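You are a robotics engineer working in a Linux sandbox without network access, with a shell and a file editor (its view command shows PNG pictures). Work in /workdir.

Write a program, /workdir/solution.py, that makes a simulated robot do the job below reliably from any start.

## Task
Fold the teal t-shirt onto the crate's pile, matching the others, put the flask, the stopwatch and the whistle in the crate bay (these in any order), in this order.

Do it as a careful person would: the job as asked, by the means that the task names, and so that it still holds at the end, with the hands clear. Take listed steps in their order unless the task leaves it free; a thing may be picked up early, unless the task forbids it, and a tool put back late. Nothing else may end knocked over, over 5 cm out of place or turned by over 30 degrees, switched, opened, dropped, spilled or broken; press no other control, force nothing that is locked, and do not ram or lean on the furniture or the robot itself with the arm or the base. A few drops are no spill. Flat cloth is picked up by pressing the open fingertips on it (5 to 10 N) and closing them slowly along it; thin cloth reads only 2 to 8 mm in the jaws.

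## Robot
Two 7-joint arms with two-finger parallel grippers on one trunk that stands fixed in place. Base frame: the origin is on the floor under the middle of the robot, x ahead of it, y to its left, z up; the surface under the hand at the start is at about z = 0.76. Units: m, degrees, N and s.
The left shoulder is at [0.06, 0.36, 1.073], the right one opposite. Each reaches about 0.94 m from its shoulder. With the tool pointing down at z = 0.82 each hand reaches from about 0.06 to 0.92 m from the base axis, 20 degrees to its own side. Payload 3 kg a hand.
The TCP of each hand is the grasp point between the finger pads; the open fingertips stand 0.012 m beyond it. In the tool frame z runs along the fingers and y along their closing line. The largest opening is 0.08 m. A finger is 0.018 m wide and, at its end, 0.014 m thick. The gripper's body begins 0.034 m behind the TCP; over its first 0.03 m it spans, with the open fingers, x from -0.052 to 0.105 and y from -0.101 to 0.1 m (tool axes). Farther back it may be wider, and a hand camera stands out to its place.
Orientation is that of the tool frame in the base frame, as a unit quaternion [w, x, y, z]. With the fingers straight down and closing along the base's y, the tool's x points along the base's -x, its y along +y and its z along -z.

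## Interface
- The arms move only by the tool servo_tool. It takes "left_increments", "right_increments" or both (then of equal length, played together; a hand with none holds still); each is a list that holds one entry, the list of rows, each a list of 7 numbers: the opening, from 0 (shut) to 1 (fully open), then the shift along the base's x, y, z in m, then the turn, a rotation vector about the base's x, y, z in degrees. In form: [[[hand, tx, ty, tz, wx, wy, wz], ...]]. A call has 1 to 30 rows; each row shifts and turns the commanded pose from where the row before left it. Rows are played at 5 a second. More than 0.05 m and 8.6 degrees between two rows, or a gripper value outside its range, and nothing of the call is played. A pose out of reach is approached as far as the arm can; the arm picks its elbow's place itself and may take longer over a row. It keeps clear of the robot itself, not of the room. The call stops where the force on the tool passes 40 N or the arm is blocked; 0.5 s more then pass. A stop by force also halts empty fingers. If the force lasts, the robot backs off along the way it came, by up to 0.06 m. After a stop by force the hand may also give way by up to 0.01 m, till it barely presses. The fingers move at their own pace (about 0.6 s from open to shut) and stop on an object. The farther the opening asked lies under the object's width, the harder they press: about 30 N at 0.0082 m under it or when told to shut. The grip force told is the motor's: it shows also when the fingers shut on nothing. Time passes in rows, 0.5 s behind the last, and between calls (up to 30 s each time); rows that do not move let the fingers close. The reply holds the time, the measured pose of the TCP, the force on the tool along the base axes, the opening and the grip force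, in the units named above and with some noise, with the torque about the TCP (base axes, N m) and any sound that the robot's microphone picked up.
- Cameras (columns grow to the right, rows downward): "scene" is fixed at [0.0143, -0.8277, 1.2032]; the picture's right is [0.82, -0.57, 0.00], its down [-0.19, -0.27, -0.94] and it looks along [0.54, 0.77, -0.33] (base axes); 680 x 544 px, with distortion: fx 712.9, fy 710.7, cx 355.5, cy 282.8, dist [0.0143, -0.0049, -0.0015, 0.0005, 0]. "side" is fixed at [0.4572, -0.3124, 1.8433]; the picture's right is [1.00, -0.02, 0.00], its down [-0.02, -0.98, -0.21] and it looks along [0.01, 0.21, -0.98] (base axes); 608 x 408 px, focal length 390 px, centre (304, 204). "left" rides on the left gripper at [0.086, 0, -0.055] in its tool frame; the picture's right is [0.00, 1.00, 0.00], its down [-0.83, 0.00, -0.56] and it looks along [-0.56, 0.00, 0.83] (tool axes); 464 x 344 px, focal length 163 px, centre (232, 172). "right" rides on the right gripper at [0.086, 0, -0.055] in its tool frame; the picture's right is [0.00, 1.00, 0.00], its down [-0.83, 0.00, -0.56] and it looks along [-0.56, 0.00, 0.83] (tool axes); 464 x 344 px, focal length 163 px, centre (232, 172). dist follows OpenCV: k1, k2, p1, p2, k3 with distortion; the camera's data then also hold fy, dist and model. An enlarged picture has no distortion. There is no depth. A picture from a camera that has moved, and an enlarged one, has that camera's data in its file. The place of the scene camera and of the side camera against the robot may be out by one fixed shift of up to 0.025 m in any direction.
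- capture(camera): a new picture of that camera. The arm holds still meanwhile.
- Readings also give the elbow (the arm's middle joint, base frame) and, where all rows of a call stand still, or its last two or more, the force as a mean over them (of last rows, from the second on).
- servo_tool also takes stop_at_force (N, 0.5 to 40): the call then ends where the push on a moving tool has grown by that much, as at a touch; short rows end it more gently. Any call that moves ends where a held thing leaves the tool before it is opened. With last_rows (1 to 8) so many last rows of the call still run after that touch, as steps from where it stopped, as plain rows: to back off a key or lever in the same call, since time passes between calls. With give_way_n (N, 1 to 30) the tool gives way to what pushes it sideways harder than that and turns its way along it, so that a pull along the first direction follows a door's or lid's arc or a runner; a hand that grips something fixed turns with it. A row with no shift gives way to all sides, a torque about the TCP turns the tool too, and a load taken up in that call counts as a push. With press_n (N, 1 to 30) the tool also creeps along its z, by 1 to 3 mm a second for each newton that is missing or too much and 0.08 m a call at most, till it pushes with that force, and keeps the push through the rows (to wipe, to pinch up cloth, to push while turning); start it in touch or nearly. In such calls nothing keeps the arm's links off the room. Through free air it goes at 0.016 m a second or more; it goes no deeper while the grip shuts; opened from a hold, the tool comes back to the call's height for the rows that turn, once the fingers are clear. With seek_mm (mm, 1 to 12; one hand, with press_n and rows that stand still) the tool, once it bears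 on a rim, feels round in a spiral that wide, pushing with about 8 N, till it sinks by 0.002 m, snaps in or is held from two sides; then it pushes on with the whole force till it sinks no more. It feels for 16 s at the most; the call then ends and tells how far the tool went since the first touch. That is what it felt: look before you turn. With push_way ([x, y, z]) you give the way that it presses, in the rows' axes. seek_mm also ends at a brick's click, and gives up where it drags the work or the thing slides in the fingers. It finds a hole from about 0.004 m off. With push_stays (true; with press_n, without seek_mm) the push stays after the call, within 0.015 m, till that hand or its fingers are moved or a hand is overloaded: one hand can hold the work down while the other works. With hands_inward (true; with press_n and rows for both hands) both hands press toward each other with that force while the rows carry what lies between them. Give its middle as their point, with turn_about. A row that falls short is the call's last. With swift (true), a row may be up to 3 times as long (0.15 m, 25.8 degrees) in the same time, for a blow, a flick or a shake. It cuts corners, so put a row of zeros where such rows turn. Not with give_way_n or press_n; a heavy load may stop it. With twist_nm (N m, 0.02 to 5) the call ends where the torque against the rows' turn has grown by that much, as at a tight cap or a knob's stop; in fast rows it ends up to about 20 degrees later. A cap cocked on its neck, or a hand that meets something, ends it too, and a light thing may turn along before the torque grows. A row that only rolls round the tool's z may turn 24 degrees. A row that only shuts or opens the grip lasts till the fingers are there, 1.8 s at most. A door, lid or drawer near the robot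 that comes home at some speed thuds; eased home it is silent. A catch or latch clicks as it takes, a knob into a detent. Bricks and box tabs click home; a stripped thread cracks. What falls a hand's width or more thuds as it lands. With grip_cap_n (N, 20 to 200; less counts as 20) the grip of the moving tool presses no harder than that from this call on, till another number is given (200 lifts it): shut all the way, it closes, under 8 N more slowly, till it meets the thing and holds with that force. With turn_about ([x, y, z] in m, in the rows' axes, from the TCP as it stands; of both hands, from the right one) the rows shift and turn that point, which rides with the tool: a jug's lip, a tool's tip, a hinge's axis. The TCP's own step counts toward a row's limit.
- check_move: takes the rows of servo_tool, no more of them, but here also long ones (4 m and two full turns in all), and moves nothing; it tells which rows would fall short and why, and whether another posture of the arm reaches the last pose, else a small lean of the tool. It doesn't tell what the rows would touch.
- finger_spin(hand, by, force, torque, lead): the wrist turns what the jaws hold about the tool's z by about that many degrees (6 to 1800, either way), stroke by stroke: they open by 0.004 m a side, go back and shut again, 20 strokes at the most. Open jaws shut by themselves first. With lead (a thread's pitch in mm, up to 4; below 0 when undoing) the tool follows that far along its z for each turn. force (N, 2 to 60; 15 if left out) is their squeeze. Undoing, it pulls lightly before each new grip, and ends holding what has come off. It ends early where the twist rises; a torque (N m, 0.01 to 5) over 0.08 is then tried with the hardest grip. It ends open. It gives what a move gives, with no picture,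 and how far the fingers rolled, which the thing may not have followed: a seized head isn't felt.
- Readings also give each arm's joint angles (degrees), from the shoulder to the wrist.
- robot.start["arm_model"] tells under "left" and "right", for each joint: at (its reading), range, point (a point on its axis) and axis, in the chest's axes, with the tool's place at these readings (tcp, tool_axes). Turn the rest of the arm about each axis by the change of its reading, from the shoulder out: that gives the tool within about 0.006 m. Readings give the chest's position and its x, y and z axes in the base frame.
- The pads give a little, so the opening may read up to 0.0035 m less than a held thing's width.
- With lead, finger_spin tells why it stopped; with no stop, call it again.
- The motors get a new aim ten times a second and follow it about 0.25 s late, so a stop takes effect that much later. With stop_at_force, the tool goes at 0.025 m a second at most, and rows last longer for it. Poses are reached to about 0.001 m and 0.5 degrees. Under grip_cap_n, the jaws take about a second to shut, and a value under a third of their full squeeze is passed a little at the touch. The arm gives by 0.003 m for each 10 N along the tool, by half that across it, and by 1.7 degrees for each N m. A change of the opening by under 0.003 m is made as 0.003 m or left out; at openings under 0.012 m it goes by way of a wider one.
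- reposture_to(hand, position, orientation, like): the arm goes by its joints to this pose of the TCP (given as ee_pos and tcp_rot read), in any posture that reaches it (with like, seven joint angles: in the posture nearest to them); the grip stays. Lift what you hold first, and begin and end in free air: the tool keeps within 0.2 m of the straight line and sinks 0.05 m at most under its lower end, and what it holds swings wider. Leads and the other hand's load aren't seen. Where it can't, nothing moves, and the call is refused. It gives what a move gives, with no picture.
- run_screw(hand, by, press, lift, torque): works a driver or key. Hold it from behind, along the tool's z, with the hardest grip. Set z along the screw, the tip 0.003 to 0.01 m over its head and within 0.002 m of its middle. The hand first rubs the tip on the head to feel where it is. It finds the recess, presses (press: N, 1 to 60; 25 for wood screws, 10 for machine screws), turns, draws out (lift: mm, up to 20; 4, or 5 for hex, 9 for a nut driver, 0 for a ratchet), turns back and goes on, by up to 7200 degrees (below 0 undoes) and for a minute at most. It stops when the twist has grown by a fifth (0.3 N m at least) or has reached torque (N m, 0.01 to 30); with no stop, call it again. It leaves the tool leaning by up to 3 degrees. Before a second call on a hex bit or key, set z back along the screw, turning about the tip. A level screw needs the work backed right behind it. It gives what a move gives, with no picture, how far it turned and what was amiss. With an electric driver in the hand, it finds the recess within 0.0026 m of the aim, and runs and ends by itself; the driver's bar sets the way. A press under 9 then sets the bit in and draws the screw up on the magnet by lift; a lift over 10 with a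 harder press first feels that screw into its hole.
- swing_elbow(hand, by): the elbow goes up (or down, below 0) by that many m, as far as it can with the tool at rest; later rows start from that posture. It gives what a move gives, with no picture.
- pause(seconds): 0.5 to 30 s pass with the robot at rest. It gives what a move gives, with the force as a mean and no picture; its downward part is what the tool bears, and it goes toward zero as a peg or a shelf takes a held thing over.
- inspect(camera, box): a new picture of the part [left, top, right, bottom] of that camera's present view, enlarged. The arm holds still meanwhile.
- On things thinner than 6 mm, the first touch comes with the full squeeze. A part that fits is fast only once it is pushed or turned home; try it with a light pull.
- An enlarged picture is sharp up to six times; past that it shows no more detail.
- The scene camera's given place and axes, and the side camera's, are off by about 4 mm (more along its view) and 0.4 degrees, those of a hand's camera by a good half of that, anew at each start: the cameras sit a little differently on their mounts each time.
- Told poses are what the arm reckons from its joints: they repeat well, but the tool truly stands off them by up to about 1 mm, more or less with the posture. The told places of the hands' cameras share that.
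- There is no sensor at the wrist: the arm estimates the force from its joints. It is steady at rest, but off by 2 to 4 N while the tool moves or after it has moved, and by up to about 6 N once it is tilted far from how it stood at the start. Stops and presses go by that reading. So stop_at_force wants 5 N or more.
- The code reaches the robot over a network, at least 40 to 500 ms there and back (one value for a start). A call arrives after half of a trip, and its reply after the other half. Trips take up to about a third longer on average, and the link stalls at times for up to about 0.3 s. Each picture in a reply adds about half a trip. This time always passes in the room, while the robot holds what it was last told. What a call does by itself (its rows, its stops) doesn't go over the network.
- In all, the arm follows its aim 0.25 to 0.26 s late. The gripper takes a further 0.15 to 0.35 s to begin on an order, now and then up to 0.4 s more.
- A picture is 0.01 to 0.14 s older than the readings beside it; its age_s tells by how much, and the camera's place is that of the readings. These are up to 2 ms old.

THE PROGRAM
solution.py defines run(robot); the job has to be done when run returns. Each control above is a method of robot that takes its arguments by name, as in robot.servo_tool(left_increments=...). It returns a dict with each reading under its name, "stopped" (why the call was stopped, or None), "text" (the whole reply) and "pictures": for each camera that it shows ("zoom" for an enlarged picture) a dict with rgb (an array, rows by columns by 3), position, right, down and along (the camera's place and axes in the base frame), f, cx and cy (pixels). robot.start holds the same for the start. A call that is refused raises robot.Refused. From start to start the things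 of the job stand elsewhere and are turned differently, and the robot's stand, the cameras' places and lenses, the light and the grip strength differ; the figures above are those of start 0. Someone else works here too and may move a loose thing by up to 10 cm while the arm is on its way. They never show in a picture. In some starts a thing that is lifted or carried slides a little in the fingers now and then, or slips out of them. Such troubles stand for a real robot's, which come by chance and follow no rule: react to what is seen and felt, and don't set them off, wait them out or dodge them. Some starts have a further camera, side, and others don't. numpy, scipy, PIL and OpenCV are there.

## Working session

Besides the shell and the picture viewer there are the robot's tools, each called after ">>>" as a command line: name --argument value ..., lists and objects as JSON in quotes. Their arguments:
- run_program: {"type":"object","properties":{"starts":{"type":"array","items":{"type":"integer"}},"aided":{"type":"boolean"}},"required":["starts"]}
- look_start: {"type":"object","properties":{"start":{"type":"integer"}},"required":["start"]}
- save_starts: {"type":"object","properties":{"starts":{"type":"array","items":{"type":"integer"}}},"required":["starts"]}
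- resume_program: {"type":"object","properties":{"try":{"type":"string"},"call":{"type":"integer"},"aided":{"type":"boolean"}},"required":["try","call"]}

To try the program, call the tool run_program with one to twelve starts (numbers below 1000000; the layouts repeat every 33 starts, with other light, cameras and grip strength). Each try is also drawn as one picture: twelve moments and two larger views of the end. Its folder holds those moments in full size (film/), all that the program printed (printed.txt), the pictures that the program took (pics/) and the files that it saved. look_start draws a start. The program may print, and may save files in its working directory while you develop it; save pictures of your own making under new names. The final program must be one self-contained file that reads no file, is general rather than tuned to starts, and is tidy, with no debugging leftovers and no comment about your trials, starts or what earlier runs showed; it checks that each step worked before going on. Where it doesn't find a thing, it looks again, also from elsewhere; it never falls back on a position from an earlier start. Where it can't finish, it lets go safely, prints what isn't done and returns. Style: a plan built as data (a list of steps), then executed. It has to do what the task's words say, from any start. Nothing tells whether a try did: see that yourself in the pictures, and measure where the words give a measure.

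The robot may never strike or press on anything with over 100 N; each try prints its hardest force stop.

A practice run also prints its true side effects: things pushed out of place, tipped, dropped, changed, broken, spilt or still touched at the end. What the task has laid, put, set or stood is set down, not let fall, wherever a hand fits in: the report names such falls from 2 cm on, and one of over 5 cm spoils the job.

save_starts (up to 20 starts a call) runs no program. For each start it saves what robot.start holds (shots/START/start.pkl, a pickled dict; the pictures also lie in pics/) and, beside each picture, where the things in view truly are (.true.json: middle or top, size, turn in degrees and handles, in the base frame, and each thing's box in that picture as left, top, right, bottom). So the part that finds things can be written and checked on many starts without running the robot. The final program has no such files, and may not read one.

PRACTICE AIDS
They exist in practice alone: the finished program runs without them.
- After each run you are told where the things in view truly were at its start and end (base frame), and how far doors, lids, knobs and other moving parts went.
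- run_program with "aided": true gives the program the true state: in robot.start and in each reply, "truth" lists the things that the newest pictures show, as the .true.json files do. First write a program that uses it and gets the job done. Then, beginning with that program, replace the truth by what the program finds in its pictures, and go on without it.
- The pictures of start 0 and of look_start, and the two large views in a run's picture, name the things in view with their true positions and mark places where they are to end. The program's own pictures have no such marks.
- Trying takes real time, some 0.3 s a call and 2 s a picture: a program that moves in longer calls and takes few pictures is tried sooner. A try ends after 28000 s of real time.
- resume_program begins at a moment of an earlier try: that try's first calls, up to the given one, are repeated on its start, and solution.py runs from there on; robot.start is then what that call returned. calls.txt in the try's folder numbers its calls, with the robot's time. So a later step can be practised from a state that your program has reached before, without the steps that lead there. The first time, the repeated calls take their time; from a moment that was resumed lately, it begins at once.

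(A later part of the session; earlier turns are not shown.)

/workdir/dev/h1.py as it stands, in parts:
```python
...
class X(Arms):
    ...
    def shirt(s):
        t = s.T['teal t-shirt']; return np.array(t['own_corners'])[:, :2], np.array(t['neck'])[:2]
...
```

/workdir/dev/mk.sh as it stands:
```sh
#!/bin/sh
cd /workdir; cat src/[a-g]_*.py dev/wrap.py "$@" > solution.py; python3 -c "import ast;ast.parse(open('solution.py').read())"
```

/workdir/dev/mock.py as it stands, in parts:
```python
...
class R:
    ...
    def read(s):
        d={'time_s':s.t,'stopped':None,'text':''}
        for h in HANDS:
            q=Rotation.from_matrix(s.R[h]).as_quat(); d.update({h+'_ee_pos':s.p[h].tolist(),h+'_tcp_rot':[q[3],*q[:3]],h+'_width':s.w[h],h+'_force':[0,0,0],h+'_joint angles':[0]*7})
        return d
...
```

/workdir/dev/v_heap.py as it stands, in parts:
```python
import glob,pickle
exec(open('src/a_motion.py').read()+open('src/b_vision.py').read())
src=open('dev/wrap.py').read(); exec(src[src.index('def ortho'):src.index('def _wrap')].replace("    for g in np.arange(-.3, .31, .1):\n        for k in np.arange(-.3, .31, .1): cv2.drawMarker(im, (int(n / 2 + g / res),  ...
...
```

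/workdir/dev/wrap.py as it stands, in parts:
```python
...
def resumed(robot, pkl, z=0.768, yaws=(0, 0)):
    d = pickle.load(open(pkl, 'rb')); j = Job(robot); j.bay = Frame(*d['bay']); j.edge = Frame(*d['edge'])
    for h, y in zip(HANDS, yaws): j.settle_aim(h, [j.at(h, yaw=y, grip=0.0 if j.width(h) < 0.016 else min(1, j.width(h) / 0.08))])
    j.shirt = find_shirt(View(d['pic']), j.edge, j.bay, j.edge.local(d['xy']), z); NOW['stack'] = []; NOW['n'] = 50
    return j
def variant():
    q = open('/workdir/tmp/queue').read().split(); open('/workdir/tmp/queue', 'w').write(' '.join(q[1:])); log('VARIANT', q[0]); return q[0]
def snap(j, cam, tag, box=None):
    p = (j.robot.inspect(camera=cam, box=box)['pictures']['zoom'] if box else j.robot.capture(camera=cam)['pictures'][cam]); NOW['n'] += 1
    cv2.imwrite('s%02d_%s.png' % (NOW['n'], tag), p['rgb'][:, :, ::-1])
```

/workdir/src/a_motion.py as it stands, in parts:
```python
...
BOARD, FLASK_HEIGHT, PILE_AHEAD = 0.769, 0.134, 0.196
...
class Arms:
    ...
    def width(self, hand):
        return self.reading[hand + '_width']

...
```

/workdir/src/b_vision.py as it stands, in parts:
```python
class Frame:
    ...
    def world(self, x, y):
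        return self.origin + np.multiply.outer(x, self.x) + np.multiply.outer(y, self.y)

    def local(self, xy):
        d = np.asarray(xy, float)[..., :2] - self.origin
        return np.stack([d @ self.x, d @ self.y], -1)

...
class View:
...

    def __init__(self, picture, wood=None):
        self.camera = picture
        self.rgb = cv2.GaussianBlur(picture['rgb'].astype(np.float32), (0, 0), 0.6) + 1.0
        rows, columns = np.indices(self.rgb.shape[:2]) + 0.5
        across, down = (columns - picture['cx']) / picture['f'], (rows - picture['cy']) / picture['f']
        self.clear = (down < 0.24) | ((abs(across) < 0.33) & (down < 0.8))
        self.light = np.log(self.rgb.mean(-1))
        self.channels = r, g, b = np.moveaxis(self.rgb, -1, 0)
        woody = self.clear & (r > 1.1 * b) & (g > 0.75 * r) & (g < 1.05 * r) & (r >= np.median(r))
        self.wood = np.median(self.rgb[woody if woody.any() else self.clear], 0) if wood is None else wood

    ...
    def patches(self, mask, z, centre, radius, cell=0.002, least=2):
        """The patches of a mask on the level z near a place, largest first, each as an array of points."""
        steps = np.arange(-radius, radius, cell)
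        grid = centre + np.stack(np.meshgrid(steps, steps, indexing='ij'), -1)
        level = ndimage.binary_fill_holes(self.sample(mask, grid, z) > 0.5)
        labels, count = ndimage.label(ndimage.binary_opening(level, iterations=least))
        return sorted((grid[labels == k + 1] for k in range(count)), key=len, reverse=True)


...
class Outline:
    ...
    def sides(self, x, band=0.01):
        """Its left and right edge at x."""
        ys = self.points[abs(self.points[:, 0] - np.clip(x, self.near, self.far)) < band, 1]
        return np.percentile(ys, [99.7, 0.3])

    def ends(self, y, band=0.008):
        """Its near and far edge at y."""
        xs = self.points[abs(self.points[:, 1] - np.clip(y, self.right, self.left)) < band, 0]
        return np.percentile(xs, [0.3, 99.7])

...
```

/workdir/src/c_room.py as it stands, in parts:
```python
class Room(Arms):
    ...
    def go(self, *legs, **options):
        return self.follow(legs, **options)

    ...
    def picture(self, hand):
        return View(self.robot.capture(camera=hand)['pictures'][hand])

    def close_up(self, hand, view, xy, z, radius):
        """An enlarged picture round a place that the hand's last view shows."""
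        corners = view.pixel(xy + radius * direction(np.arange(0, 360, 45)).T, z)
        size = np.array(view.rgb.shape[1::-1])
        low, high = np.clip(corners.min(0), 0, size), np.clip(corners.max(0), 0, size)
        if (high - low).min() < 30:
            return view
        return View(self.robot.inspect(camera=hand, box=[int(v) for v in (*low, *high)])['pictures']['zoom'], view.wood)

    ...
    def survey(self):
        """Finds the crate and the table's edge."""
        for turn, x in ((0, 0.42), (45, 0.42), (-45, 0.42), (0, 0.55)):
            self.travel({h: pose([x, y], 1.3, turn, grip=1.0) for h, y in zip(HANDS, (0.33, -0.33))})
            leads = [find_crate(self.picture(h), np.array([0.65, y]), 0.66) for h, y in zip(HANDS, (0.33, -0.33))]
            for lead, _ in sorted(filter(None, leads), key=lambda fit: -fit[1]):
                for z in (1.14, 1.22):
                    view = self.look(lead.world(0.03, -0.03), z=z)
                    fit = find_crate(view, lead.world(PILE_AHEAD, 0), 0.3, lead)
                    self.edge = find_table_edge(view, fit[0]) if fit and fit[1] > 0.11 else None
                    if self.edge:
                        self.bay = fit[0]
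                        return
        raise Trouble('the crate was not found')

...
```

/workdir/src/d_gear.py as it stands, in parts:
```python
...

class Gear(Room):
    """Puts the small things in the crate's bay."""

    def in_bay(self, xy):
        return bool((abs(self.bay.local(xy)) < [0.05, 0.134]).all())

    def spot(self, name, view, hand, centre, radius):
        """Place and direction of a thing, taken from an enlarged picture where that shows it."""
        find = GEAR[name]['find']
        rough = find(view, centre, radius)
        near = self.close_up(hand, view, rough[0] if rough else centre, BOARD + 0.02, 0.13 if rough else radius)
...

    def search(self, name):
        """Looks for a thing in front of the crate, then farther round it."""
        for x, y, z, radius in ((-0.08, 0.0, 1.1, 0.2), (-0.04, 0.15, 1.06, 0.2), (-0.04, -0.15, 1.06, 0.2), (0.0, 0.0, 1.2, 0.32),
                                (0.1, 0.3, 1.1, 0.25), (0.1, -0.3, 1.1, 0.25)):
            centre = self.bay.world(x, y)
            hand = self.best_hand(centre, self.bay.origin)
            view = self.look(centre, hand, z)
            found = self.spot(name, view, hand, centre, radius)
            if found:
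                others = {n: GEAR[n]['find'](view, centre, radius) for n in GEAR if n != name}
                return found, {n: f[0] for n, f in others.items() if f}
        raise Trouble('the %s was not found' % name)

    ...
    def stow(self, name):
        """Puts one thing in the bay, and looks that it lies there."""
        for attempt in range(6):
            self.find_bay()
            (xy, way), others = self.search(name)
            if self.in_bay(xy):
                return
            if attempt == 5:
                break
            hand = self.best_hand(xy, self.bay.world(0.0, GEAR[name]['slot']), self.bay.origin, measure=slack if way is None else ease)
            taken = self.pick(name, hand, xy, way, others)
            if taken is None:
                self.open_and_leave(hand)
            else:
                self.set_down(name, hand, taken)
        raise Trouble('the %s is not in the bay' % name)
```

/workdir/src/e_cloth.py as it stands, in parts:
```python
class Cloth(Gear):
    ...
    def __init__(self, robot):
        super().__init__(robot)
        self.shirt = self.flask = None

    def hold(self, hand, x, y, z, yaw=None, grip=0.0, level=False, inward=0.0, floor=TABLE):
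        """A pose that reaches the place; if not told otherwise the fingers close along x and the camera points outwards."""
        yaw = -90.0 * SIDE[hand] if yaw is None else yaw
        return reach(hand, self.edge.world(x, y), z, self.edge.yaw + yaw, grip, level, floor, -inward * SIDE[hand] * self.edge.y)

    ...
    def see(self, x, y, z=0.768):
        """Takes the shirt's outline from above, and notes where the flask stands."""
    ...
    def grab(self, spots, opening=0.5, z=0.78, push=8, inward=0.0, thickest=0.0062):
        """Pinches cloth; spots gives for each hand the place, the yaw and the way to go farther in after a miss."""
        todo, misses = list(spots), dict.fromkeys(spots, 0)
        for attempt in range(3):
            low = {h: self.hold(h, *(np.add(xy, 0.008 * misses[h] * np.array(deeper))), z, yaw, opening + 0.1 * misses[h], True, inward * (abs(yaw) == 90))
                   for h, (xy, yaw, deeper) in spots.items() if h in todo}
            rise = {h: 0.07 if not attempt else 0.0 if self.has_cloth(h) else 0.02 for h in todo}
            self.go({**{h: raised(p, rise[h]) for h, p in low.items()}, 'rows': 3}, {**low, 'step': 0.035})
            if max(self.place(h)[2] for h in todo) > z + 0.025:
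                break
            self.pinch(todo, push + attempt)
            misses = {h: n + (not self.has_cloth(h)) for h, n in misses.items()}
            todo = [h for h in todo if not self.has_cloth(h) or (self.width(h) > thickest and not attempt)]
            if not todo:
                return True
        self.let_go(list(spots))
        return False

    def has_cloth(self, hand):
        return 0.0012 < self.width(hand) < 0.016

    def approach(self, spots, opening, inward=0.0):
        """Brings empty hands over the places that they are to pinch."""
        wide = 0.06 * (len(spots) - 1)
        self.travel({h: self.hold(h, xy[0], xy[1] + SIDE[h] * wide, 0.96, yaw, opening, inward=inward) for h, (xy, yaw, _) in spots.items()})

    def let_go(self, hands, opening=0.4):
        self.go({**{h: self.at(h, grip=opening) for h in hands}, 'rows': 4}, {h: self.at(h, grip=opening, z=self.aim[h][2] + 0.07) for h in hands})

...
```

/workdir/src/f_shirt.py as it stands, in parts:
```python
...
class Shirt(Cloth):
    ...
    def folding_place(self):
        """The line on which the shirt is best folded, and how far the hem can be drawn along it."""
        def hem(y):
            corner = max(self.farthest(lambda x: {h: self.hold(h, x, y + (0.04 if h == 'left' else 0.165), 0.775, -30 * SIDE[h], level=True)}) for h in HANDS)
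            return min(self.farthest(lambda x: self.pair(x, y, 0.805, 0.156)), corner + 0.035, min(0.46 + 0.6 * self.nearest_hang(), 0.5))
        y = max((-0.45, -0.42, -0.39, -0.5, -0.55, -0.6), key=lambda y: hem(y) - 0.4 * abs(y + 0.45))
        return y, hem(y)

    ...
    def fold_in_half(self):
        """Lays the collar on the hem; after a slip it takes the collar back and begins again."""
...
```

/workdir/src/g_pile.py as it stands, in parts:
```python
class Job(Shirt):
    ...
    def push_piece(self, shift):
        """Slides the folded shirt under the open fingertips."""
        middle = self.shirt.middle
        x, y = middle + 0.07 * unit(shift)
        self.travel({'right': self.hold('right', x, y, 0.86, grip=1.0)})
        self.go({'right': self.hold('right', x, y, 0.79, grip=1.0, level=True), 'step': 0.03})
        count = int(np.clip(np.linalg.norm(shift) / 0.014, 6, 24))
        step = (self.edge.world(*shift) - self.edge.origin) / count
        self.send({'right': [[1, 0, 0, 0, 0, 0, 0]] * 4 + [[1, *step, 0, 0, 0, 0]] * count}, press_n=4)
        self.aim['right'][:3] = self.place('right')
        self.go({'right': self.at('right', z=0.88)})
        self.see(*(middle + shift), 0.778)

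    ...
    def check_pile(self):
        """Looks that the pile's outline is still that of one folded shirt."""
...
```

View /workdir/tmp/b.png

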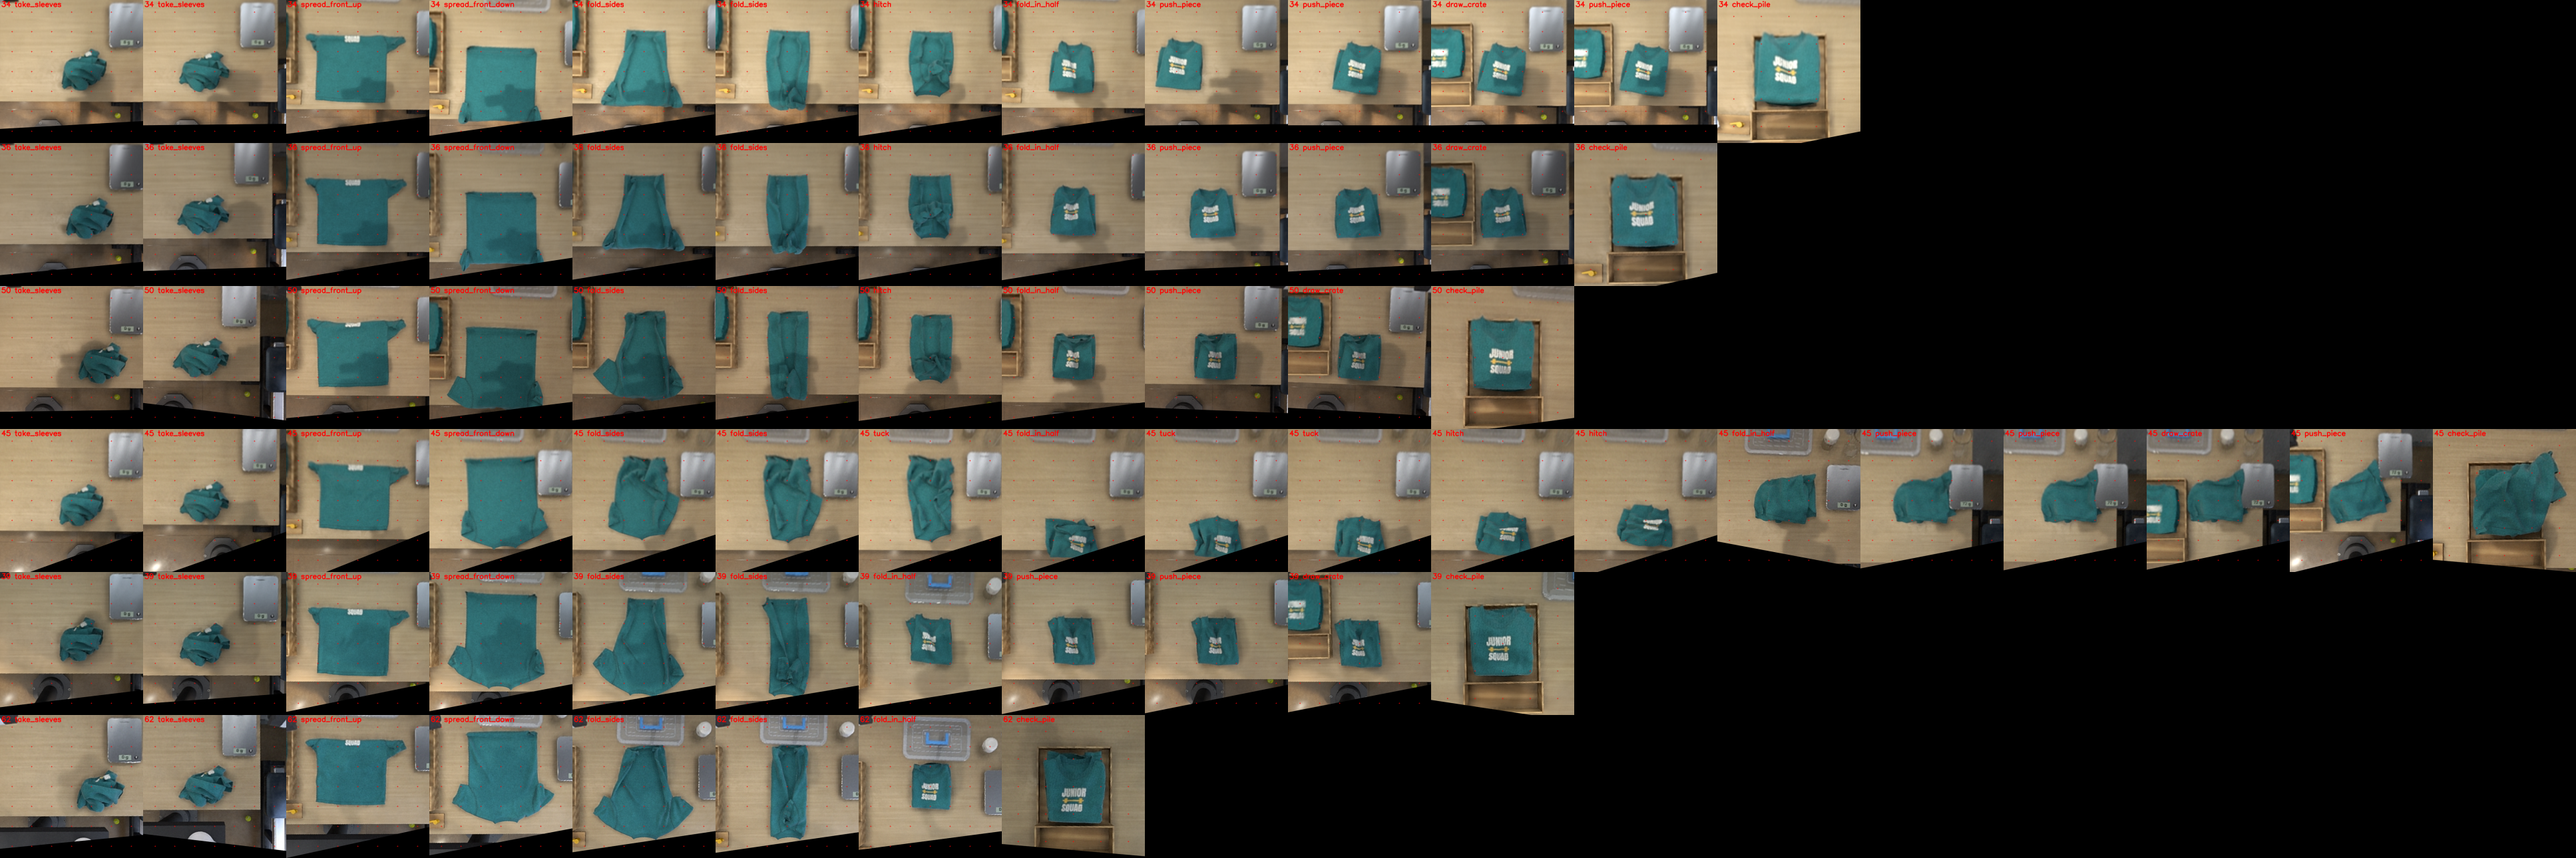

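View /workdir/tmp/a.png

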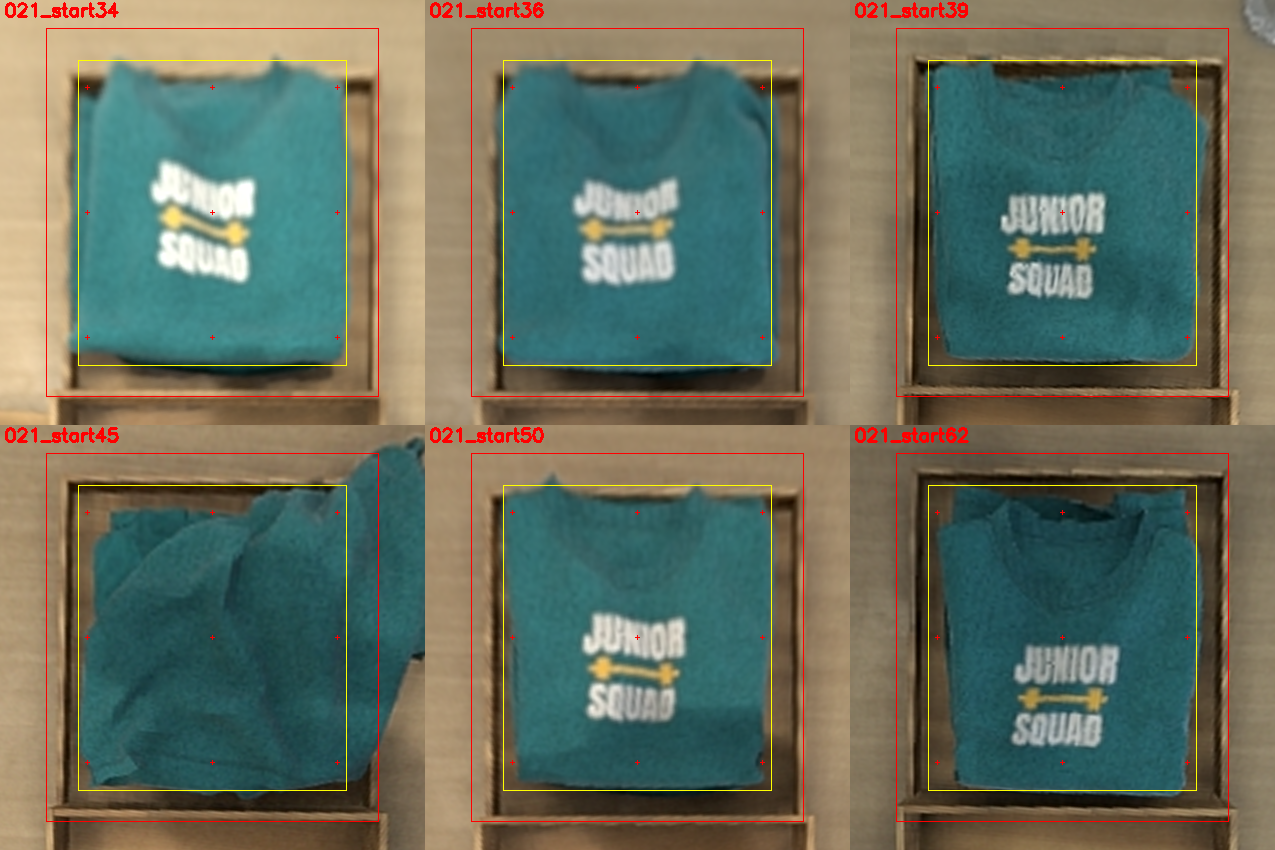

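```bash
cd /workdir; grep -B3 -A1 "40 N" runs/021_start50/log.txt | cut -c1-250 | head -12; echo; sed -n '/> draw_crate/,/> lay_on_pile/p' runs/021_start34/log.txt | cut -c1-170| grep -v "> piece"; echo; sed -n '/> stow stopwatch/,/> stow whistle/p' runs/021_start45/log.txt | cut -c1-260 | head -34
```

```text
  300  42.2     18  l [0.588, -0.245, 0.96] w0.0390 f[0.5, 1.4, -1.0] j3 21 r [0.617, -0.603, 0.961] w0.0390 f[-1.0, -0.5, 1.0] j3 -9
  303  42.2 untwist left [35.1, 52.2, 20.8, 60.6, -9.7, 60.4, -18.1] -> [44.3, 50.4, 5.1, 61.0, 4.6, 60.0, -24.0] dur 1.5 None
  313  46.1     5  l [0.59, -0.304, 0.783] w0.0450 f[0.0, 1.5, 0.9] j3 5 r [0.615, -0.544, 0.783] w0.0443 f[-1.1, -0.5, 1.2] j3 -3
  346  49.5     11 stopped in row 8 (left hand): the force on the tool passed its limit at 40 N (the readings are from after the stop); the commanded pose is now the measured one r [0.615, -0.545, 0.776] w0.0179 f[-1.2, -1.1, 1.5] j3 -3 l [0.591, -0.
  346  49.5 PINCH right w0.0179 z0.7764 lean[-0. 12.] yaw90 left w0.0141 z0.7747 lean[  7. -19.] yaw-70

 2994 246.4 > draw_crate
 2994 246.4 > crate_shift
 2995 246.4 = crate_shift [-0.12882116 -0.32      ]
 2995 246.4 = piece_shift [-0.02499219 -0.188     ]
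 2995 246.4 > push_piece [-0.026, -0.192]
 3000 250.8     14  r [0.73, -0.227, 0.861] w0.0775 f[-0.2, 0.0, 1.9] j3 1
 3010 251.9     3  r [0.732, -0.227, 0.791] w0.0775 f[-0.2, 0.0, 2.5] j3 0
 3067 255.9     17  r [0.705, -0.42, 0.775] w0.0775 f[0.1, 0.5, -2.2] j3 0
 3069 257.0     3  r [0.705, -0.421, 0.879] w0.0775 f[-0.7, -0.9, -0.8] j3 1
 3073 260.4     14  r [0.71, -0.35, 1.2] w0.0775 f[-1.5, -1.1, -1.9] j3 -7
 3074 260.4 SEEN x [0.074, 0.312] y [-0.317, -0.535] sides [[-314, -531], [-319, -533], [-323, -537], [-329, -535], [-344, -533]] flask [0.074, 0.068] print 1148 [0.191, 
 3074 260.4 = piece_shift [-0.02397527 -0.17903497]
 3074 260.4 > push_piece [-0.025, -0.183]
 3080 264.3     15  r [0.732, -0.242, 0.86] w0.0775 f[-0.1, 0.7, -0.7] j3 5
 3087 265.4     3  r [0.731, -0.242, 0.791] w0.0775 f[-0.8, 1.1, 1.7] j3 5
 3165 269.4     17  r [0.707, -0.425, 0.784] w0.0775 f[-1.8, 2.7, 3.3] j3 5
 3185 271.1     2  r [0.707, -0.424, 0.877] w0.0775 f[-0.5, 1.9, 1.2] j3 6
 3189 274.4     14  r [0.712, -0.356, 1.201] w0.0775 f[-0.1, 0.9, -0.1] j3 -2
 3191 274.4 SEEN x [0.051, 0.295] y [-0.486, -0.716] sides [[-484, -702], [-488, -706], [-494, -712], [-503, -716], [-518, -716]] flask [0.074, 0.068] print 1154 [0.174, 
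 3191 274.4 > slide_crate
 3199 280.6     23  l [0.726, 0.395, 1.0] w0.0321 f[-1.3, 0.5, 0.6] j3 -8 r [0.404, -0.48, 1.15] w0.0775 f[-0.4, -1.2, -0.7] j3 -10
 3203 282.6     7  l [0.726, 0.396, 0.804] w0.0321 f[-0.8, -1.5, 1.1] j3 -5
 3205 283.9     3  l [0.725, 0.396, 0.803] w0.0061 f[2.3, -1.2, 1.2] j3 -5
 3219 289.7     26  l [0.596, 0.075, 0.802] w0.0061 f[2.7, -0.7, -1.0] j3 -12
 3223 292.2     9  l [0.595, 0.077, 1.001] w0.0319 f[-0.1, -0.3, -1.4] j3 -13
 3223 292.2 > find_bay
 3231 298.1     23  l [0.406, 0.48, 1.149] w0.0319 f[1.9, -1.1, -0.3] j3 -16 r [0.669, -0.055, 1.141] w0.0775 f[-1.2, 0.9, -1.0] j3 13
 3233 298.1 bay [0.612, -0.062] 0.0
 3236 301.2     7  r [0.719, -0.347, 1.2] w0.0775 f[-0.6, -0.6, 0.4] j3 5
 3238 301.2 SEEN x [0.052, 0.298] y [-0.484, -0.716] sides [[-482, -702], [-486, -706], [-494, -712], [-504, -718], [-517, -713]] flask [0.074, 0.068] print 1114 [0.175, 
 3238 301.2 = piece_shift [ 0.         -0.01235283]
 3238 301.2 > push_piece [0.0, -0.016]
 3243 305.1     15  r [0.723, -0.416, 0.859] w0.0775 f[-2.6, -0.1, -0.4] j3 12
 3253 306.4     3  r [0.724, -0.416, 0.79] w0.0775 f[0.8, 0.7, -0.7] j3 10
 3302 309.0     10  r [0.724, -0.432, 0.785] w0.0775 f[-1.4, 2.7, 4.2] j3 10
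 3319 309.9     2  r [0.723, -0.432, 0.877] w0.0775 f[-1.5, -1.1, -1.2] j3 12
 3327 313.4     14  r [0.718, -0.362, 1.202] w0.0775 f[0.0, 0.5, 0.4] j3 4
 3328 313.4 SEEN x [0.051, 0.299] y [-0.498, -0.728] sides [[-496, -714], [-500, -720], [-508, -724], [-518, -728], [-530, -730]] flask [0.074, 0.068] print 1102 [0.175, 
 3328 313.4 = piece_shift [0. 0.]
 3328 313.4 > lay_on_pile

 5515 525.5 > stow stopwatch
 5515 525.5 > find_bay
 5516 527.3     2  l [0.674, 0.659, 1.14] w0.0799 f[-1.2, -1.6, -2.1] j3 8
 5517 527.3 bay [0.648, 0.659] 2.5
 5517 527.3 > search stopwatch
 5520 529.1     2  l [0.633, 0.673, 1.1] w0.0799 f[-0.5, -1.2, -0.6] j3 7
 5522 529.1 spot stopwatch ([0.357, 0.849], -20)
 5523 529.1 > pick stopwatch left [0.357, 0.849] -20.341
 5528 532.6     10  l [0.357, 0.85, 0.884] w0.0799 f[-2.2, -0.7, 0.1] j3 -2
 5531 532.6 spot stopwatch None
 5531 532.6 picked None
 5533 534.6     4  l [0.358, 0.848, 0.885] w0.0799 f[-0.3, 0.4, -0.9] j3 -2
 5534 536.1     4  l [0.357, 0.849, 0.979] w0.0799 f[-0.9, -1.1, -0.4] j3 -2
 5534 536.1 > find_bay
 5538 538.6     9  l [0.673, 0.659, 1.14] w0.0799 f[-1.2, -0.7, -1.0] j3 8
 5539 538.6 bay [0.648, 0.659] 2.5
 5539 538.6 > search stopwatch
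 5541 540.3     2  l [0.633, 0.674, 1.1] w0.0799 f[-0.5, -0.6, -0.5] j3 10
 5543 540.3 spot stopwatch ([0.357, 0.85], -142)
 5543 540.3 > pick stopwatch left [0.357, 0.85] -142.441
 5547 543.7     10  l [0.356, 0.85, 0.884] w0.0799 f[0.4, 0.2, -1.2] j3 -2
 5550 543.7 spot stopwatch None
 5550 543.7 picked None
 5552 545.8     4  l [0.358, 0.85, 0.884] w0.0799 f[-3.2, -0.5, -1.0] j3 -2
 5555 547.2     4  l [0.357, 0.85, 0.98] w0.0799 f[-1.6, -1.0, -2.6] j3 -3
 5555 547.2 > find_bay
 5560 550.5     9  l [0.672, 0.66, 1.141] w0.0799 f[-0.1, -0.5, -1.5] j3 11
 5561 550.5 bay [0.648, 0.659] 2.5
 5561 550.5 > search stopwatch
 5563 552.0     2  l [0.634, 0.673, 1.101] w0.0799 f[-0.3, -0.8, -1.5] j3 9
 5564 552.0 spot stopwatch ([0.357, 0.848], -79)
 5564 552.0 > pick stopwatch left [0.357, 0.848] -78.632
 5569 556.3     11  l [0.358, 0.847, 0.884] w0.0799 f[-0.2, -0.8, 0.1] j3 5
 5571 556.3 spot stopwatch None
```

```bash
cd /workdir; sed -n '/> fold_sides/,/> draw_crate/p' runs/021_start45/log.txt | grep -E ">|PINCH|SEEN|STOPPED| l \[.* r \[" | cut -c1-200 | head -60; python3 - <<'E'
import json,glob
for s in range(33):
    for f in glob.glob(f'/workdir/shots/{s}/pics/000_s*.true.json'):
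        d=json.load(open(f)); T=[v for v in d.values() if isinstance(v,list)][0]
        if s in (0,12,28,6) and 'side' in f: print(s,[(t['name'],t.get('centre') or t.get('middle'),t.get('size')) for t in T if 'shirt' not in t['name']])
E
```

```text
 1216 101.3 > fold_sides
 1216 101.3 > fold_over (np.float64(0.38800000000000057), np.float64(-0.3929999999999995)) (np.float64(0.38800000000000057), np.float64(-0.4969999999999997))
 1223 106.8     14  l [0.84, 0.266, 0.96] w0.0413 f[-0.5, -1.3, -0.9] j3 14 r [0.405, -0.48, 1.15] w0.0799 f[0.3, 1.3, -1.5] j3 -35
 1227 106.8 untwist right [25.9, -44.5, -34.6, 139.3, -24.0, 80.5, 3.5] -> [-27.9, -35.6, 7.3, 140.5, 4.0, 74.7, -23.4] dur 2.4 None
 1304 115.3 PINCH left w0.0031 z0.7759 lean[0. 0.] yaw0
 1370 119.5 > fold_over (np.float64(0.38800000000000057), np.float64(-0.7089999999999997)) (np.float64(0.38800000000000057), np.float64(-0.6129999999999994))
 1384 124.2     18  l [0.399, 0.499, 1.151] w0.0322 f[-0.1, -0.6, -1.6] j3 -2 r [0.846, -0.049, 0.959] w0.0401 f[1.9, 1.2, -0.3] j3 21
 1387 124.2 untwist right [11.7, 60.1, 20.7, 48.2, -20.1, 58.2, 27.5] -> [21.8, 59.0, -0.5, 47.5, 1.0, 57.8, 20.4] dur 1.6 None
 1390 127.6 STOPPED stopped in row 5 (right hand): the force on the tool passed its limit at 40 N (the readings are from after the stop); the commanded pose is now the measured one {'left': [], 'right
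 1403 130.8 PINCH right w0.0000 z0.7836 lean[18. -0.] yaw0
 1431 135.6 PINCH right w0.0000 z0.7806 lean[20.  0.] yaw0
 1537 143.0 PINCH right w0.0036 z0.7768 lean[22.  0.] yaw0
 1601 146.7 STOPPED short of the goal {'left': [], 'right': [-0.012, -0.001]} ['right hand out of reach, approached as far as the arm can: row 1 (row 1: the arm is stretched; short by 0.007 m and 0.0 
 1642 149.9     12  l [0.37, 0.6, 1.15] w0.0322 f[0.1, -1.5, -2.0] j3 -11 r [0.587, 0.069, 1.2] w0.0799 f[-0.2, 0.4, 0.3] j3 5
 1643 149.9 SEEN x [0.062, 0.458] y [-0.381, -0.721] sides [[-411, -662], [-379, -707], [-411, -727], [-419, -671], [-449, -661]] flask [0.058, 0.068] print 0 
 1643 149.9 > fold_over (np.float64(0.1100000000000006), np.float64(-0.3939999999999991)) (np.float64(0.0920000000000006), np.float64(-0.5160000000000001))
 1646 152.8     8  l [0.316, 0.78, 1.15] w0.0322 f[0.3, -2.0, -0.9] j3 -27 r [0.566, 0.264, 0.96] w0.0398 f[-0.6, 1.8, -0.1] j3 5
 1649 152.8 untwist left [-29.0, -14.1, -27.1, 120.7, -6.5, 71.9, -53.6] -> [-57.9, -12.5, -0.7, 120.8, 0.0, 71.6, -58.8] dur 1.6 None
 1717 160.4 PINCH right w0.0031 z0.7750 lean[4. 0.] yaw0
 1778 167.3     8  l [0.37, 0.6, 1.15] w0.0322 f[-0.3, -1.1, -1.8] j3 10 r [0.588, 0.068, 1.201] w0.0797 f[-0.2, 1.2, 0.7] j3 7
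 1779 167.3 SEEN x [0.048, 0.462] y [-0.441, -0.721] sides [[-474, -663], [-463, -705], [-445, -727], [-439, -667], [-455, -659]] flask [0.058, 0.066] print 0 
 1779 167.3 > tuck
 1779 167.3 > fold_over (np.float64(0.24800000000000094), np.float64(-0.7159999999999994)) (np.float64(0.24800000000000094), np.float64(-0.5859999999999997))
 1783 170.0     7  l [0.406, 0.481, 1.15] w0.0322 f[-0.6, -1.1, -1.7] j3 20 r [0.705, -0.056, 0.96] w0.0398 f[0.7, -0.5, -0.7] j3 1
 1785 170.0 untwist left [-43.4, -37.3, 19.5, 140.0, 11.9, 76.1, -30.4] -> [-21.2, -34.9, 1.5, 140.4, 0.8, 74.6, -19.9] dur 1.5 None
 1944 181.4 PINCH right w0.0058 z0.7760 lean[0. 0.] yaw0
 2042 188.6     8  l [0.37, 0.599, 1.15] w0.0322 f[0.8, -1.5, -1.8] j3 -9 r [0.588, 0.069, 1.201] w0.0799 f[0.4, 1.2, -1.1] j3 6
 2044 188.6 SEEN x [0.05, 0.464] y [-0.443, -0.663] sides [[-475, -651], [-465, -655], [-449, -653], [-441, -657], [-455, -659]] flask [0.057, 0.067] print 0 
 2044 188.6 > fold_in_half
 2048 192.4     13  l [0.52, 0.232, 0.96] w0.0442 f[-0.5, -0.5, -1.5] j3 -0 r [0.542, -0.042, 0.959] w0.0439 f[1.2, 0.6, 0.1] j3 12
 2071 194.9     5  l [0.52, 0.172, 0.783] w0.0442 f[-1.2, -1.7, -1.0] j3 8 r [0.541, 0.018, 0.783] w0.0439 f[1.1, 1.4, 0.3] j3 11
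 2202 202.0     11  l [0.522, 0.172, 0.778] w0.0038 f[1.2, -1.8, 7.5] j3 9 r [0.542, 0.018, 0.778] w0.0014 f[0.7, 0.7, 8.8] j3 11
 2202 202.0 PINCH left w0.0038 z0.7784 lean[  0. -12.] yaw-90 right w0.0014 z0.7776 lean[-0. 12.] yaw90
 2559 207.8     22  l [0.85, 0.184, 0.797] w0.0038 f[-0.4, -2.0, -0.9] j3 3 r [0.851, 0.029, 0.796] w0.0012 f[1.1, 1.9, 0.3] j3 12
 2875 211.6     11  l [0.532, 0.172, 0.799] w0.0038 f[0.3, -1.3, -0.9] j3 13 r [0.533, 0.018, 0.799] w0.0014 f[1.1, 1.1, 0.1] j3 12
 3188 227.8     6  l [0.531, 0.172, 0.869] w0.0317 f[1.1, -1.5, -1.4] j3 12 r [0.532, 0.017, 0.87] w0.0324 f[0.2, 1.8, -0.3] j3 12
 3212 231.5     15  l [0.37, 0.6, 1.151] w0.0317 f[-0.6, -1.3, -1.4] j3 -8 r [0.588, 0.069, 1.201] w0.0799 f[-0.7, 0.4, 0.2] j3 5
 3214 231.5 SEEN x [-0.004, 0.154] y [-0.417, -0.67] sides [[-417, -669], [-415, -663], [-417, -653], [-417, -653], [-417, -649]] flask [0.057, 0.065] print 0 
 3214 231.5 > tuck
 3214 231.5 > fold_over (np.float64(0.037000000000000005), np.float64(-0.4259999999999991)) (np.float64(0.037000000000000005), np.float64(-0.4840000000000001))
 3218 234.2     8  l [0.34, 0.7, 1.15] w0.0317 f[0.9, -0.8, -1.3] j3 -16 r [0.491, 0.231, 0.959] w0.0401 f[0.4, 1.1, 1.0] j3 4
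 3369 244.9 PINCH right w0.0031 z0.7743 lean[0. 0.] yaw0
 3452 251.4     9  l [0.37, 0.6, 1.15] w0.0317 f[0.1, -1.2, -0.9] j3 -8 r [0.587, 0.069, 1.199] w0.0799 f[0.6, 1.4, 0.6] j3 4
 3453 251.4 SEEN x [-0.004, 0.162] y [-0.425, -0.675] sides [[-453, -676], [-445, -671], [-437, -664], [-426, -659], [-422, -659]] flask [0.059, 0.066] print 0 
 3453 251.4 > fold_over (np.float64(0.12200000000000001), np.float64(-0.4319999999999991)) (np.float64(0.12200000000000001), np.float64(-0.4780000000000001))
 3457 254.1     7  l [0.34, 0.7, 1.15] w0.0317 f[0.9, -1.4, -0.7] j3 -17 r [0.577, 0.226, 0.96] w0.0398 f[-0.2, 1.1, 2.0] j3 4
 3562 261.2 PINCH right w0.0029 z0.7753 lean[0. 0.] yaw0
 3634 267.9     8  l [0.369, 0.6, 1.15] w0.0317 f[-1.2, -0.8, -1.0] j3 -9 r [0.588, 0.069, 1.201] w0.0799 f[0.0, 3.6, 0.4] j3 6
 3636 267.9 SEEN x [-0.004, 0.162] y [-0.431, -0.675] sides [[-431, -675], [-435, -669], [-439, -661], [-440, -657], [-445, -655]] flask [0.058, 0.067] print 0 
 3636 267.9 > hitch
 3640 271.5     13  l [0.49, 0.245, 0.961] w0.0427 f[-0.6, -1.5, -0.7] j3 -2 r [0.492, -0.036, 0.96] w0.0442 f[1.3, 1.0, -0.2] j3 11
 3657 273.2     5  l [0.49, 0.185, 0.784] w0.0427 f[-0.5, -0.5, -2.7] j3 9 r [0.492, 0.025, 0.784] w0.0442 f[-0.7, 2.8, 3.1] j3 11
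 3754 276.5     11 stopped in row 9 (left hand): the held thing left the tool; the commanded pose is now the measured one l [0.491, 0.185, 0.78] w0.0096 f[1.1, -0.9, 1.2] j3 9 r [0.493, 0.025, 0.782] 
 3754 276.5 PINCH left w0.0096 z0.7795 lean[  0. -12.] yaw-90 right w0.0086 z0.7815 lean[-0. 12.] yaw90
 3810 278.4     5  l [0.551, 0.185, 0.8] w0.0043 f[-1.1, -1.1, -1.7] j3 4 r [0.552, 0.024, 0.799] w0.0029 f[-0.1, 1.9, 0.8] j3 10
 4017 291.2     6  l [0.552, 0.184, 0.869] w0.0324 f[-0.5, -0.4, -1.9] j3 2 r [0.553, 0.025, 0.87] w0.0317 f[-1.1, 0.1, 0.1] j3 10
 4024 294.9     15  l [0.369, 0.601, 1.151] w0.0324 f[-0.9, 0.0, -2.0] j3 -14 r [0.587, 0.067, 1.2] w0.0797 f[0.4, 0.3, -0.1] j3 3
 4025 294.9 SEEN x [-0.004, 0.184] y [-0.421, -0.687] sides [[-421, -687], [-421, -681], [-427, -675], [-433, -669], [-441, -667]] flask [0.057, 0.068] print 832 [0.08, -0.582]
 4025 294.9 > hitch
 4030 299.1     13  l [0.491, 0.244, 0.959] w0.0449 f[0.0, -0.7, -0.7] j3 -8 r [0.491, -0.035, 0.96] w0.0437 f[0.7, 1.2, 0.3] j3 8
0 [('flask', [0.511, 0.303, 0.836], [0.05, 0.05, 0.134]), ('crate bay', None, [0.268, 0.1]), ('stopwatch', [0.513, 0.213, 0.778], [0.052, 0.06, 0.018]), ('whistle', [0.511, 0.123, 0.778], [0.045, 0.021, 0.018]), ('gear board', [0.512, 0.21, 0.764], [0.26, 0.075, 0.009]), ('squad crate', [0.78, 0.21, 0.787], [0.28, 0.4, 0.055]), ('table box right latch', [0.588, 0.619, 0.879], None)]
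6 [('flask', [0.467, 0.251, 0.836], [0.05, 0.05, 0.134]), ('crate bay', None, [0.268, 0.1]), ('stopwatch', [0.464, 0.341, 0.778], [0.052, 0.06, 0.018]), ('whistle', [0.466, 0.43, 0.778], [0.045, 0.021, 0.018]), ('gear board', [0.465, 0.344, 0.764], [0.26, 0.075, 0.009]), ('table box right latch', [0.577, 0.712, 0.879], None), ('squad crate', [0.73, 0.31, 0.787], [0.28, 0.4, 0.055])]
12 [('flask', [0.51, 0.716, 0.836], [0.05, 0.05, 0.134]), ('crate bay', None, [0.268, 0.1]), ('stopwatch', [0.511, 0.626, 0.778], [0.052, 0.06, 0.018]), ('whistle', [0.508, 0.536, 0.778], [0.045, 0.021, 0.018]), ('gear board', [0.51, 0.623, 0.764], [0.26, 0.075, 0.009])]
28 [('flask', [0.3, -0.109, 0.836], [0.05, 0.05, 0.134]), ('crate bay', None, [0.268, 0.1]), ('stopwatch', [0.308, -0.199, 0.778], [0.052, 0.06, 0.018]), ('whistle', [0.312, -0.288, 0.778], [0.045, 0.021, 0.018]), ('squad crate', [0.58, -0.14, 0.787], [0.28, 0.4, 0.055]), ('gear board', [0.307, -0.202, 0.764], [0.26, 0.075, 0.009]), ('table box right latch', [0.461, 0.272, 0.879], None)]
```

```bash
cd /workdir; python3 - <<'E'
def sub(f,a,b):
    s=open(f).read(); assert s.count(a)==1,(f,a,s.count(a)); open(f,'w').write(s.replace(a,b))
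f='src/g_pile.py'
sub(f,"x, y, 0.79, grip=1.0, level=True)","x, y, 0.787, grip=1.0, level=True)")
sub(f,"* count}, press_n=4)","* count}, press_n=5.5)")
f='src/b_vision.py'
sub(f,"def __init__(self, picture, wood=None):\n        self.camera = picture","def __init__(self, picture, edge=None, wood=None):\n        self.camera, self.edge = picture, edge")
sub(f,'''        return sorted((grid[labels == k + 1] for k in range(count)), key=len, reverse=True)''','''        patches = sorted((grid[labels == k + 1] for k in range(count)), key=len, reverse=True)
        return [p for p in patches if not self.edge or self.edge.local(p.mean(0))[0] > -0.01]''')
sub(f,"The patches of a mask on the level z near a place,","The patches of a mask on the level z over the table near a place,")
f='src/c_room.py'
sub(f,"['pictures'][hand])","['pictures'][hand], self.edge)")
sub(f,"['zoom'], view.wood)","['zoom'], self.edge, view.wood)")
sub(f,'''        """Finds the crate and the table's edge."""
''','''        """Finds the crate and the table's edge."""
''')
f='src/d_gear.py'
sub(f,'''    def search(self, name):
        """Looks for a thing in front of the crate, then farther round it."""
        for x, y, z, radius in ((-0.08, 0.0, 1.1, 0.2), (-0.04, 0.15, 1.06, 0.2), (-0.04, -0.15, 1.06, 0.2), (0.0, 0.0, 1.2, 0.32),
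                                (0.1, 0.3, 1.1, 0.25), (0.1, -0.3, 1.1, 0.25)):
''','''    def search(self, name, first):
        """Looks for a thing in front of the crate and farther round it, beginning with the given one of its outlooks."""
        for x, y, z, radius in np.roll(OUTLOOKS, -first, axis=0):
''')
sub(f,"\n\nclass Gear(Room):","OUTLOOKS = [(-0.08, 0.0, 1.1, 0.2), (-0.04, 0.15, 1.06, 0.2), (-0.04, -0.15, 1.06, 0.2), (0.0, 0.0, 1.2, 0.32),\n            (0.1, 0.3, 1.1, 0.25), (0.1, -0.3, 1.1, 0.25)]\n\n\nclass Gear(Room):")
sub(f,"self.search(name)","self.search(name, attempt // 2)")
f='src/e_cloth.py'
sub(f,"return 0.0012 < self.width(hand) < 0.016","return 0.0007 < self.width(hand) < 0.016")
sub(f,'''            misses = {h: n + (not self.has_cloth(h)) for h, n in misses.items()}
            todo = [h for h in todo if not self.has_cloth(h) or (self.width(h) > thickest and not attempt)]''','''            misses = {h: n + (self.width(h) < 0.0018) for h, n in misses.items()}
            todo = [h for h in todo if not self.has_cloth(h) or not (attempt or 0.0018 < self.width(h) < thickest)]''')
sub('src/f_shirt.py',"(-0.45, -0.42, -0.39, -0.5, -0.55, -0.6)","(-0.45, -0.42, -0.39, -0.49)")
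E
grep -n "> lay_on_pile" -B3 runs/021_start62/log.txt | cut -c1-200; grep -n "> fold_in_half" -B2 runs/021_start62/log.txt | cut -c1-200; head -3 runs/021_start62/calls.txt; wc -l runs/021_start62/calls.txt; ls runs/021_start62/*.pkl | head -12; awk '{print}' runs/021_start62/calls.txt | sed -n '55,90p' | cut -c1-80; grep -c "w0.000[1-9]" runs/02*/log.txt
```

```text
104- 2985 252.4 = piece_shift [0. 0.]
105- 2985 252.4 > piece_shift
106- 2985 252.4 = piece_shift [0. 0.]
107: 2985 252.4 > lay_on_pile
85- 2387 208.6 SEEN x [0.076, 0.54] y [-0.378, -0.56] sides [[-378, -548], [-378, -554], [-380, -556], [-382, -554], [-386, -561]] flask [0.064, 0.063] print 0 
86- 2387 208.6 > tuck
87: 2387 208.6 > fold_in_half
1 2.0 s servo_tool
2 2.5 s capture
3 3.5 s capture
174 runs/021_start62/calls.txt
runs/021_start62/01_survey.pkl
runs/021_start62/02_take_sleeves.pkl
runs/021_start62/03_take_sleeves.pkl
runs/021_start62/04_spread_front_up.pkl
runs/021_start62/05_spread_front_down.pkl
runs/021_start62/06_fold_sides.pkl
runs/021_start62/07_fold_sides.pkl
runs/021_start62/08_fold_in_half.pkl
runs/021_start62/09_check_pile.pkl
runs/021_start62/10_find_bay.pkl
runs/021_start62/11_search.pkl
runs/021_start62/12_find_bay.pkl
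55 187.0 s servo_tool
56 189.9 s servo_tool
57 193.4 s servo_tool
58 195.3 s servo_tool
59 200.2 s servo_tool
60 203.2 s servo_tool
61 205.5 s servo_tool
62 208.6 s servo_tool
63 209.0 s capture
64 213.2 s servo_tool
65 215.4 s reposture_to
66 217.7 s servo_tool
67 227.9 s servo_tool
68 229.7 s servo_tool
69 238.1 s servo_tool
70 243.2 s servo_tool
71 246.9 s servo_tool
72 252.4 s servo_tool
73 252.8 s capture
74 257.6 s servo_tool
75 260.0 s reposture_to
76 262.1 s servo_tool
77 266.3 s servo_tool
78 268.0 s servo_tool
79 272.2 s servo_tool
80 278.7 s servo_tool
81 284.4 s servo_tool
82 286.9 s servo_tool
83 291.3 s servo_tool
84 294.1 s reposture_to
85 294.4 s capture
86 296.4 s servo_tool
87 296.8 s capture
88 302.2 s servo_tool
89 305.4 s reposture_to
90 308.1 s reposture_to
runs/020_start0/log.txt:0
runs/020_start10/log.txt:0
runs/020_start19/log.txt:0
runs/020_start27/log.txt:0
runs/020_start29/log.txt:0
runs/020_start4/log.txt:0
runs/021_start34/log.txt:0
runs/021_start36/log.txt:0
runs/021_start39/log.txt:0
runs/021_start45/log.txt:0
runs/021_start50/log.txt:0
runs/021_start62/log.txt:0
```

```bash
cd /workdir; cat > dev/x1.py <<'E'
def one_lay(self, hand, yaw, inset=0.008):
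    left, right = self.shirt.sides(self.shirt.near + 0.03, 0.015); y = (left + right) / 2
    x = self.shirt.ends(y)[0] + inset
    spots = {hand: (np.array([x, y]), yaw, (1, 0))}
    self.approach(spots, 0.62); self.grab(spots, 0.62, 0.785, 9)
    px, py = self.edge.local(self.bay.world(PILE_AHEAD, 0.004))
    def over(ahead, z, step=0.03): return {hand: self.hold(hand, px + ahead, py, z, yaw, floor=0.82), 'step': step}
    self.go(*({hand: self.hold(hand, x + a, y, z, yaw, floor=0.82), 'step': 0.03} for a, z in ((0.02, 0.86), (0.08, 0.97), (0.1, 1.08))), over(0.14, 1.08))
    snap(self, 'scene', 'hang')
    self.go(over(0.14, 1.05, 0.02), over(0.125, 1.015, 0.015), over(-0.045, 0.89, 0.025), over(-0.1, 0.838, 0.02))
    self.let_go([hand])
def one_half(self, hand, yaw):
    y = self.shirt.sides(self.shirt.near + 0.035).mean(); x = self.shirt.ends(y)[0] + 0.012
    spots = {hand: (np.array([x, y]), yaw, (1, 0))}
    self.approach(spots, 0.62); self.grab(spots, 0.62, 0.783, 9, thickest=0.016)
    end = self.hem - 0.033
    path = ((-0.415, 0.83), (-0.375, 0.89), (-0.28, 0.95), (-0.19, 0.96), (-0.05, 0.875), (0.0, 0.8))
    self.go(*({hand: self.hold(hand, end + a, self.line, z, yaw), 'step': 0.033} for a, z in path))
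    self.let_go([hand]); self.see(end - 0.09, self.line, 0.778)
def run(robot):
    j = resumed(robot, '/workdir/runs/021_start62/07_fold_sides.pkl'); j.line = -0.466; j.hem = 0.535; v = variant()
    NOW['stack'] = ['x']
    if v == 'a': j.fold_in_half()
    else: one_half(j, 'right', 90)
    one_lay(j, 'left', -90)
    try: j.check_pile()
    except Trouble as e: print(e)
E
sh dev/mk.sh dev/x1.py; echo "a b" > tmp/queue; grep -E "SEEN" runs/021_start62/log.txt | cut -c1-160 | sed -n '4,7p'; sed -n '/> fold_in_half/,/> draw/p' runs/021_start62/log.txt | cut -c1-150 | tail -7
```

```text
 1371 117.5 SEEN x [0.066, 0.514] y [-0.222, -0.7] sides [[-310, -606], [-222, -711], [-288, -632], [-290, -630], [-286, -628]] flask [0.066, 0.065] print 0 
 1899 169.7 SEEN x [0.076, 0.536] y [-0.22, -0.692] sides [[-325, -597], [-212, -696], [-304, -594], [-338, -574], [-364, -564]] flask [0.067, 0.059] print 0 
 2387 208.6 SEEN x [0.076, 0.54] y [-0.378, -0.56] sides [[-378, -548], [-378, -554], [-380, -556], [-382, -554], [-386, -561]] flask [0.064, 0.063] print 0 
 2985 252.4 SEEN x [0.299, 0.521] y [-0.372, -0.562] sides [[-370, -558], [-372, -562], [-374, -562], [-374, -560], [-377, -557]] flask [0.064, 0.063] print 111
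 2794 238.1     11  l [0.338, -0.134, 0.778] w0.0029 f[-1.8, -0.2, 9.1] j3 18 r [0.337, -0.28, 0.779] w0.0025 f[-1.9, -0.6, 9.3] j3 9
 2794 238.1 PINCH left w0.0029 z0.7776 lean[ -0. -12.] yaw-90 right w0.0025 z0.7787 lean[ 0. 26.] yaw90
 2898 243.2     21  l [0.748, -0.13, 0.797] w0.0029 f[-1.0, 0.3, 0.4] j3 20 r [0.748, -0.276, 0.798] w0.0025 f[1.3, 0.9, 1.5] j3 4
 2964 246.9     6  l [0.747, -0.13, 0.868] w0.0319 f[-0.9, -0.1, 0.8] j3 21 r [0.747, -0.276, 0.87] w0.0324 f[-0.4, 0.7, 0.0] j3 4
 2983 252.4     19  l [0.407, 0.479, 1.15] w0.0319 f[0.4, 0.9, 1.6] j3 1 r [0.69, -0.2, 1.2] w0.0799 f[0.9, -0.6, -0.7] j3 -7
 2985 252.4 SEEN x [0.299, 0.521] y [-0.372, -0.562] sides [[-370, -558], [-372, -562], [-374, -562], [-374, -560], [-377, -557]] flask [0.064, 0.063]
 2985 252.4 > draw_crate
```

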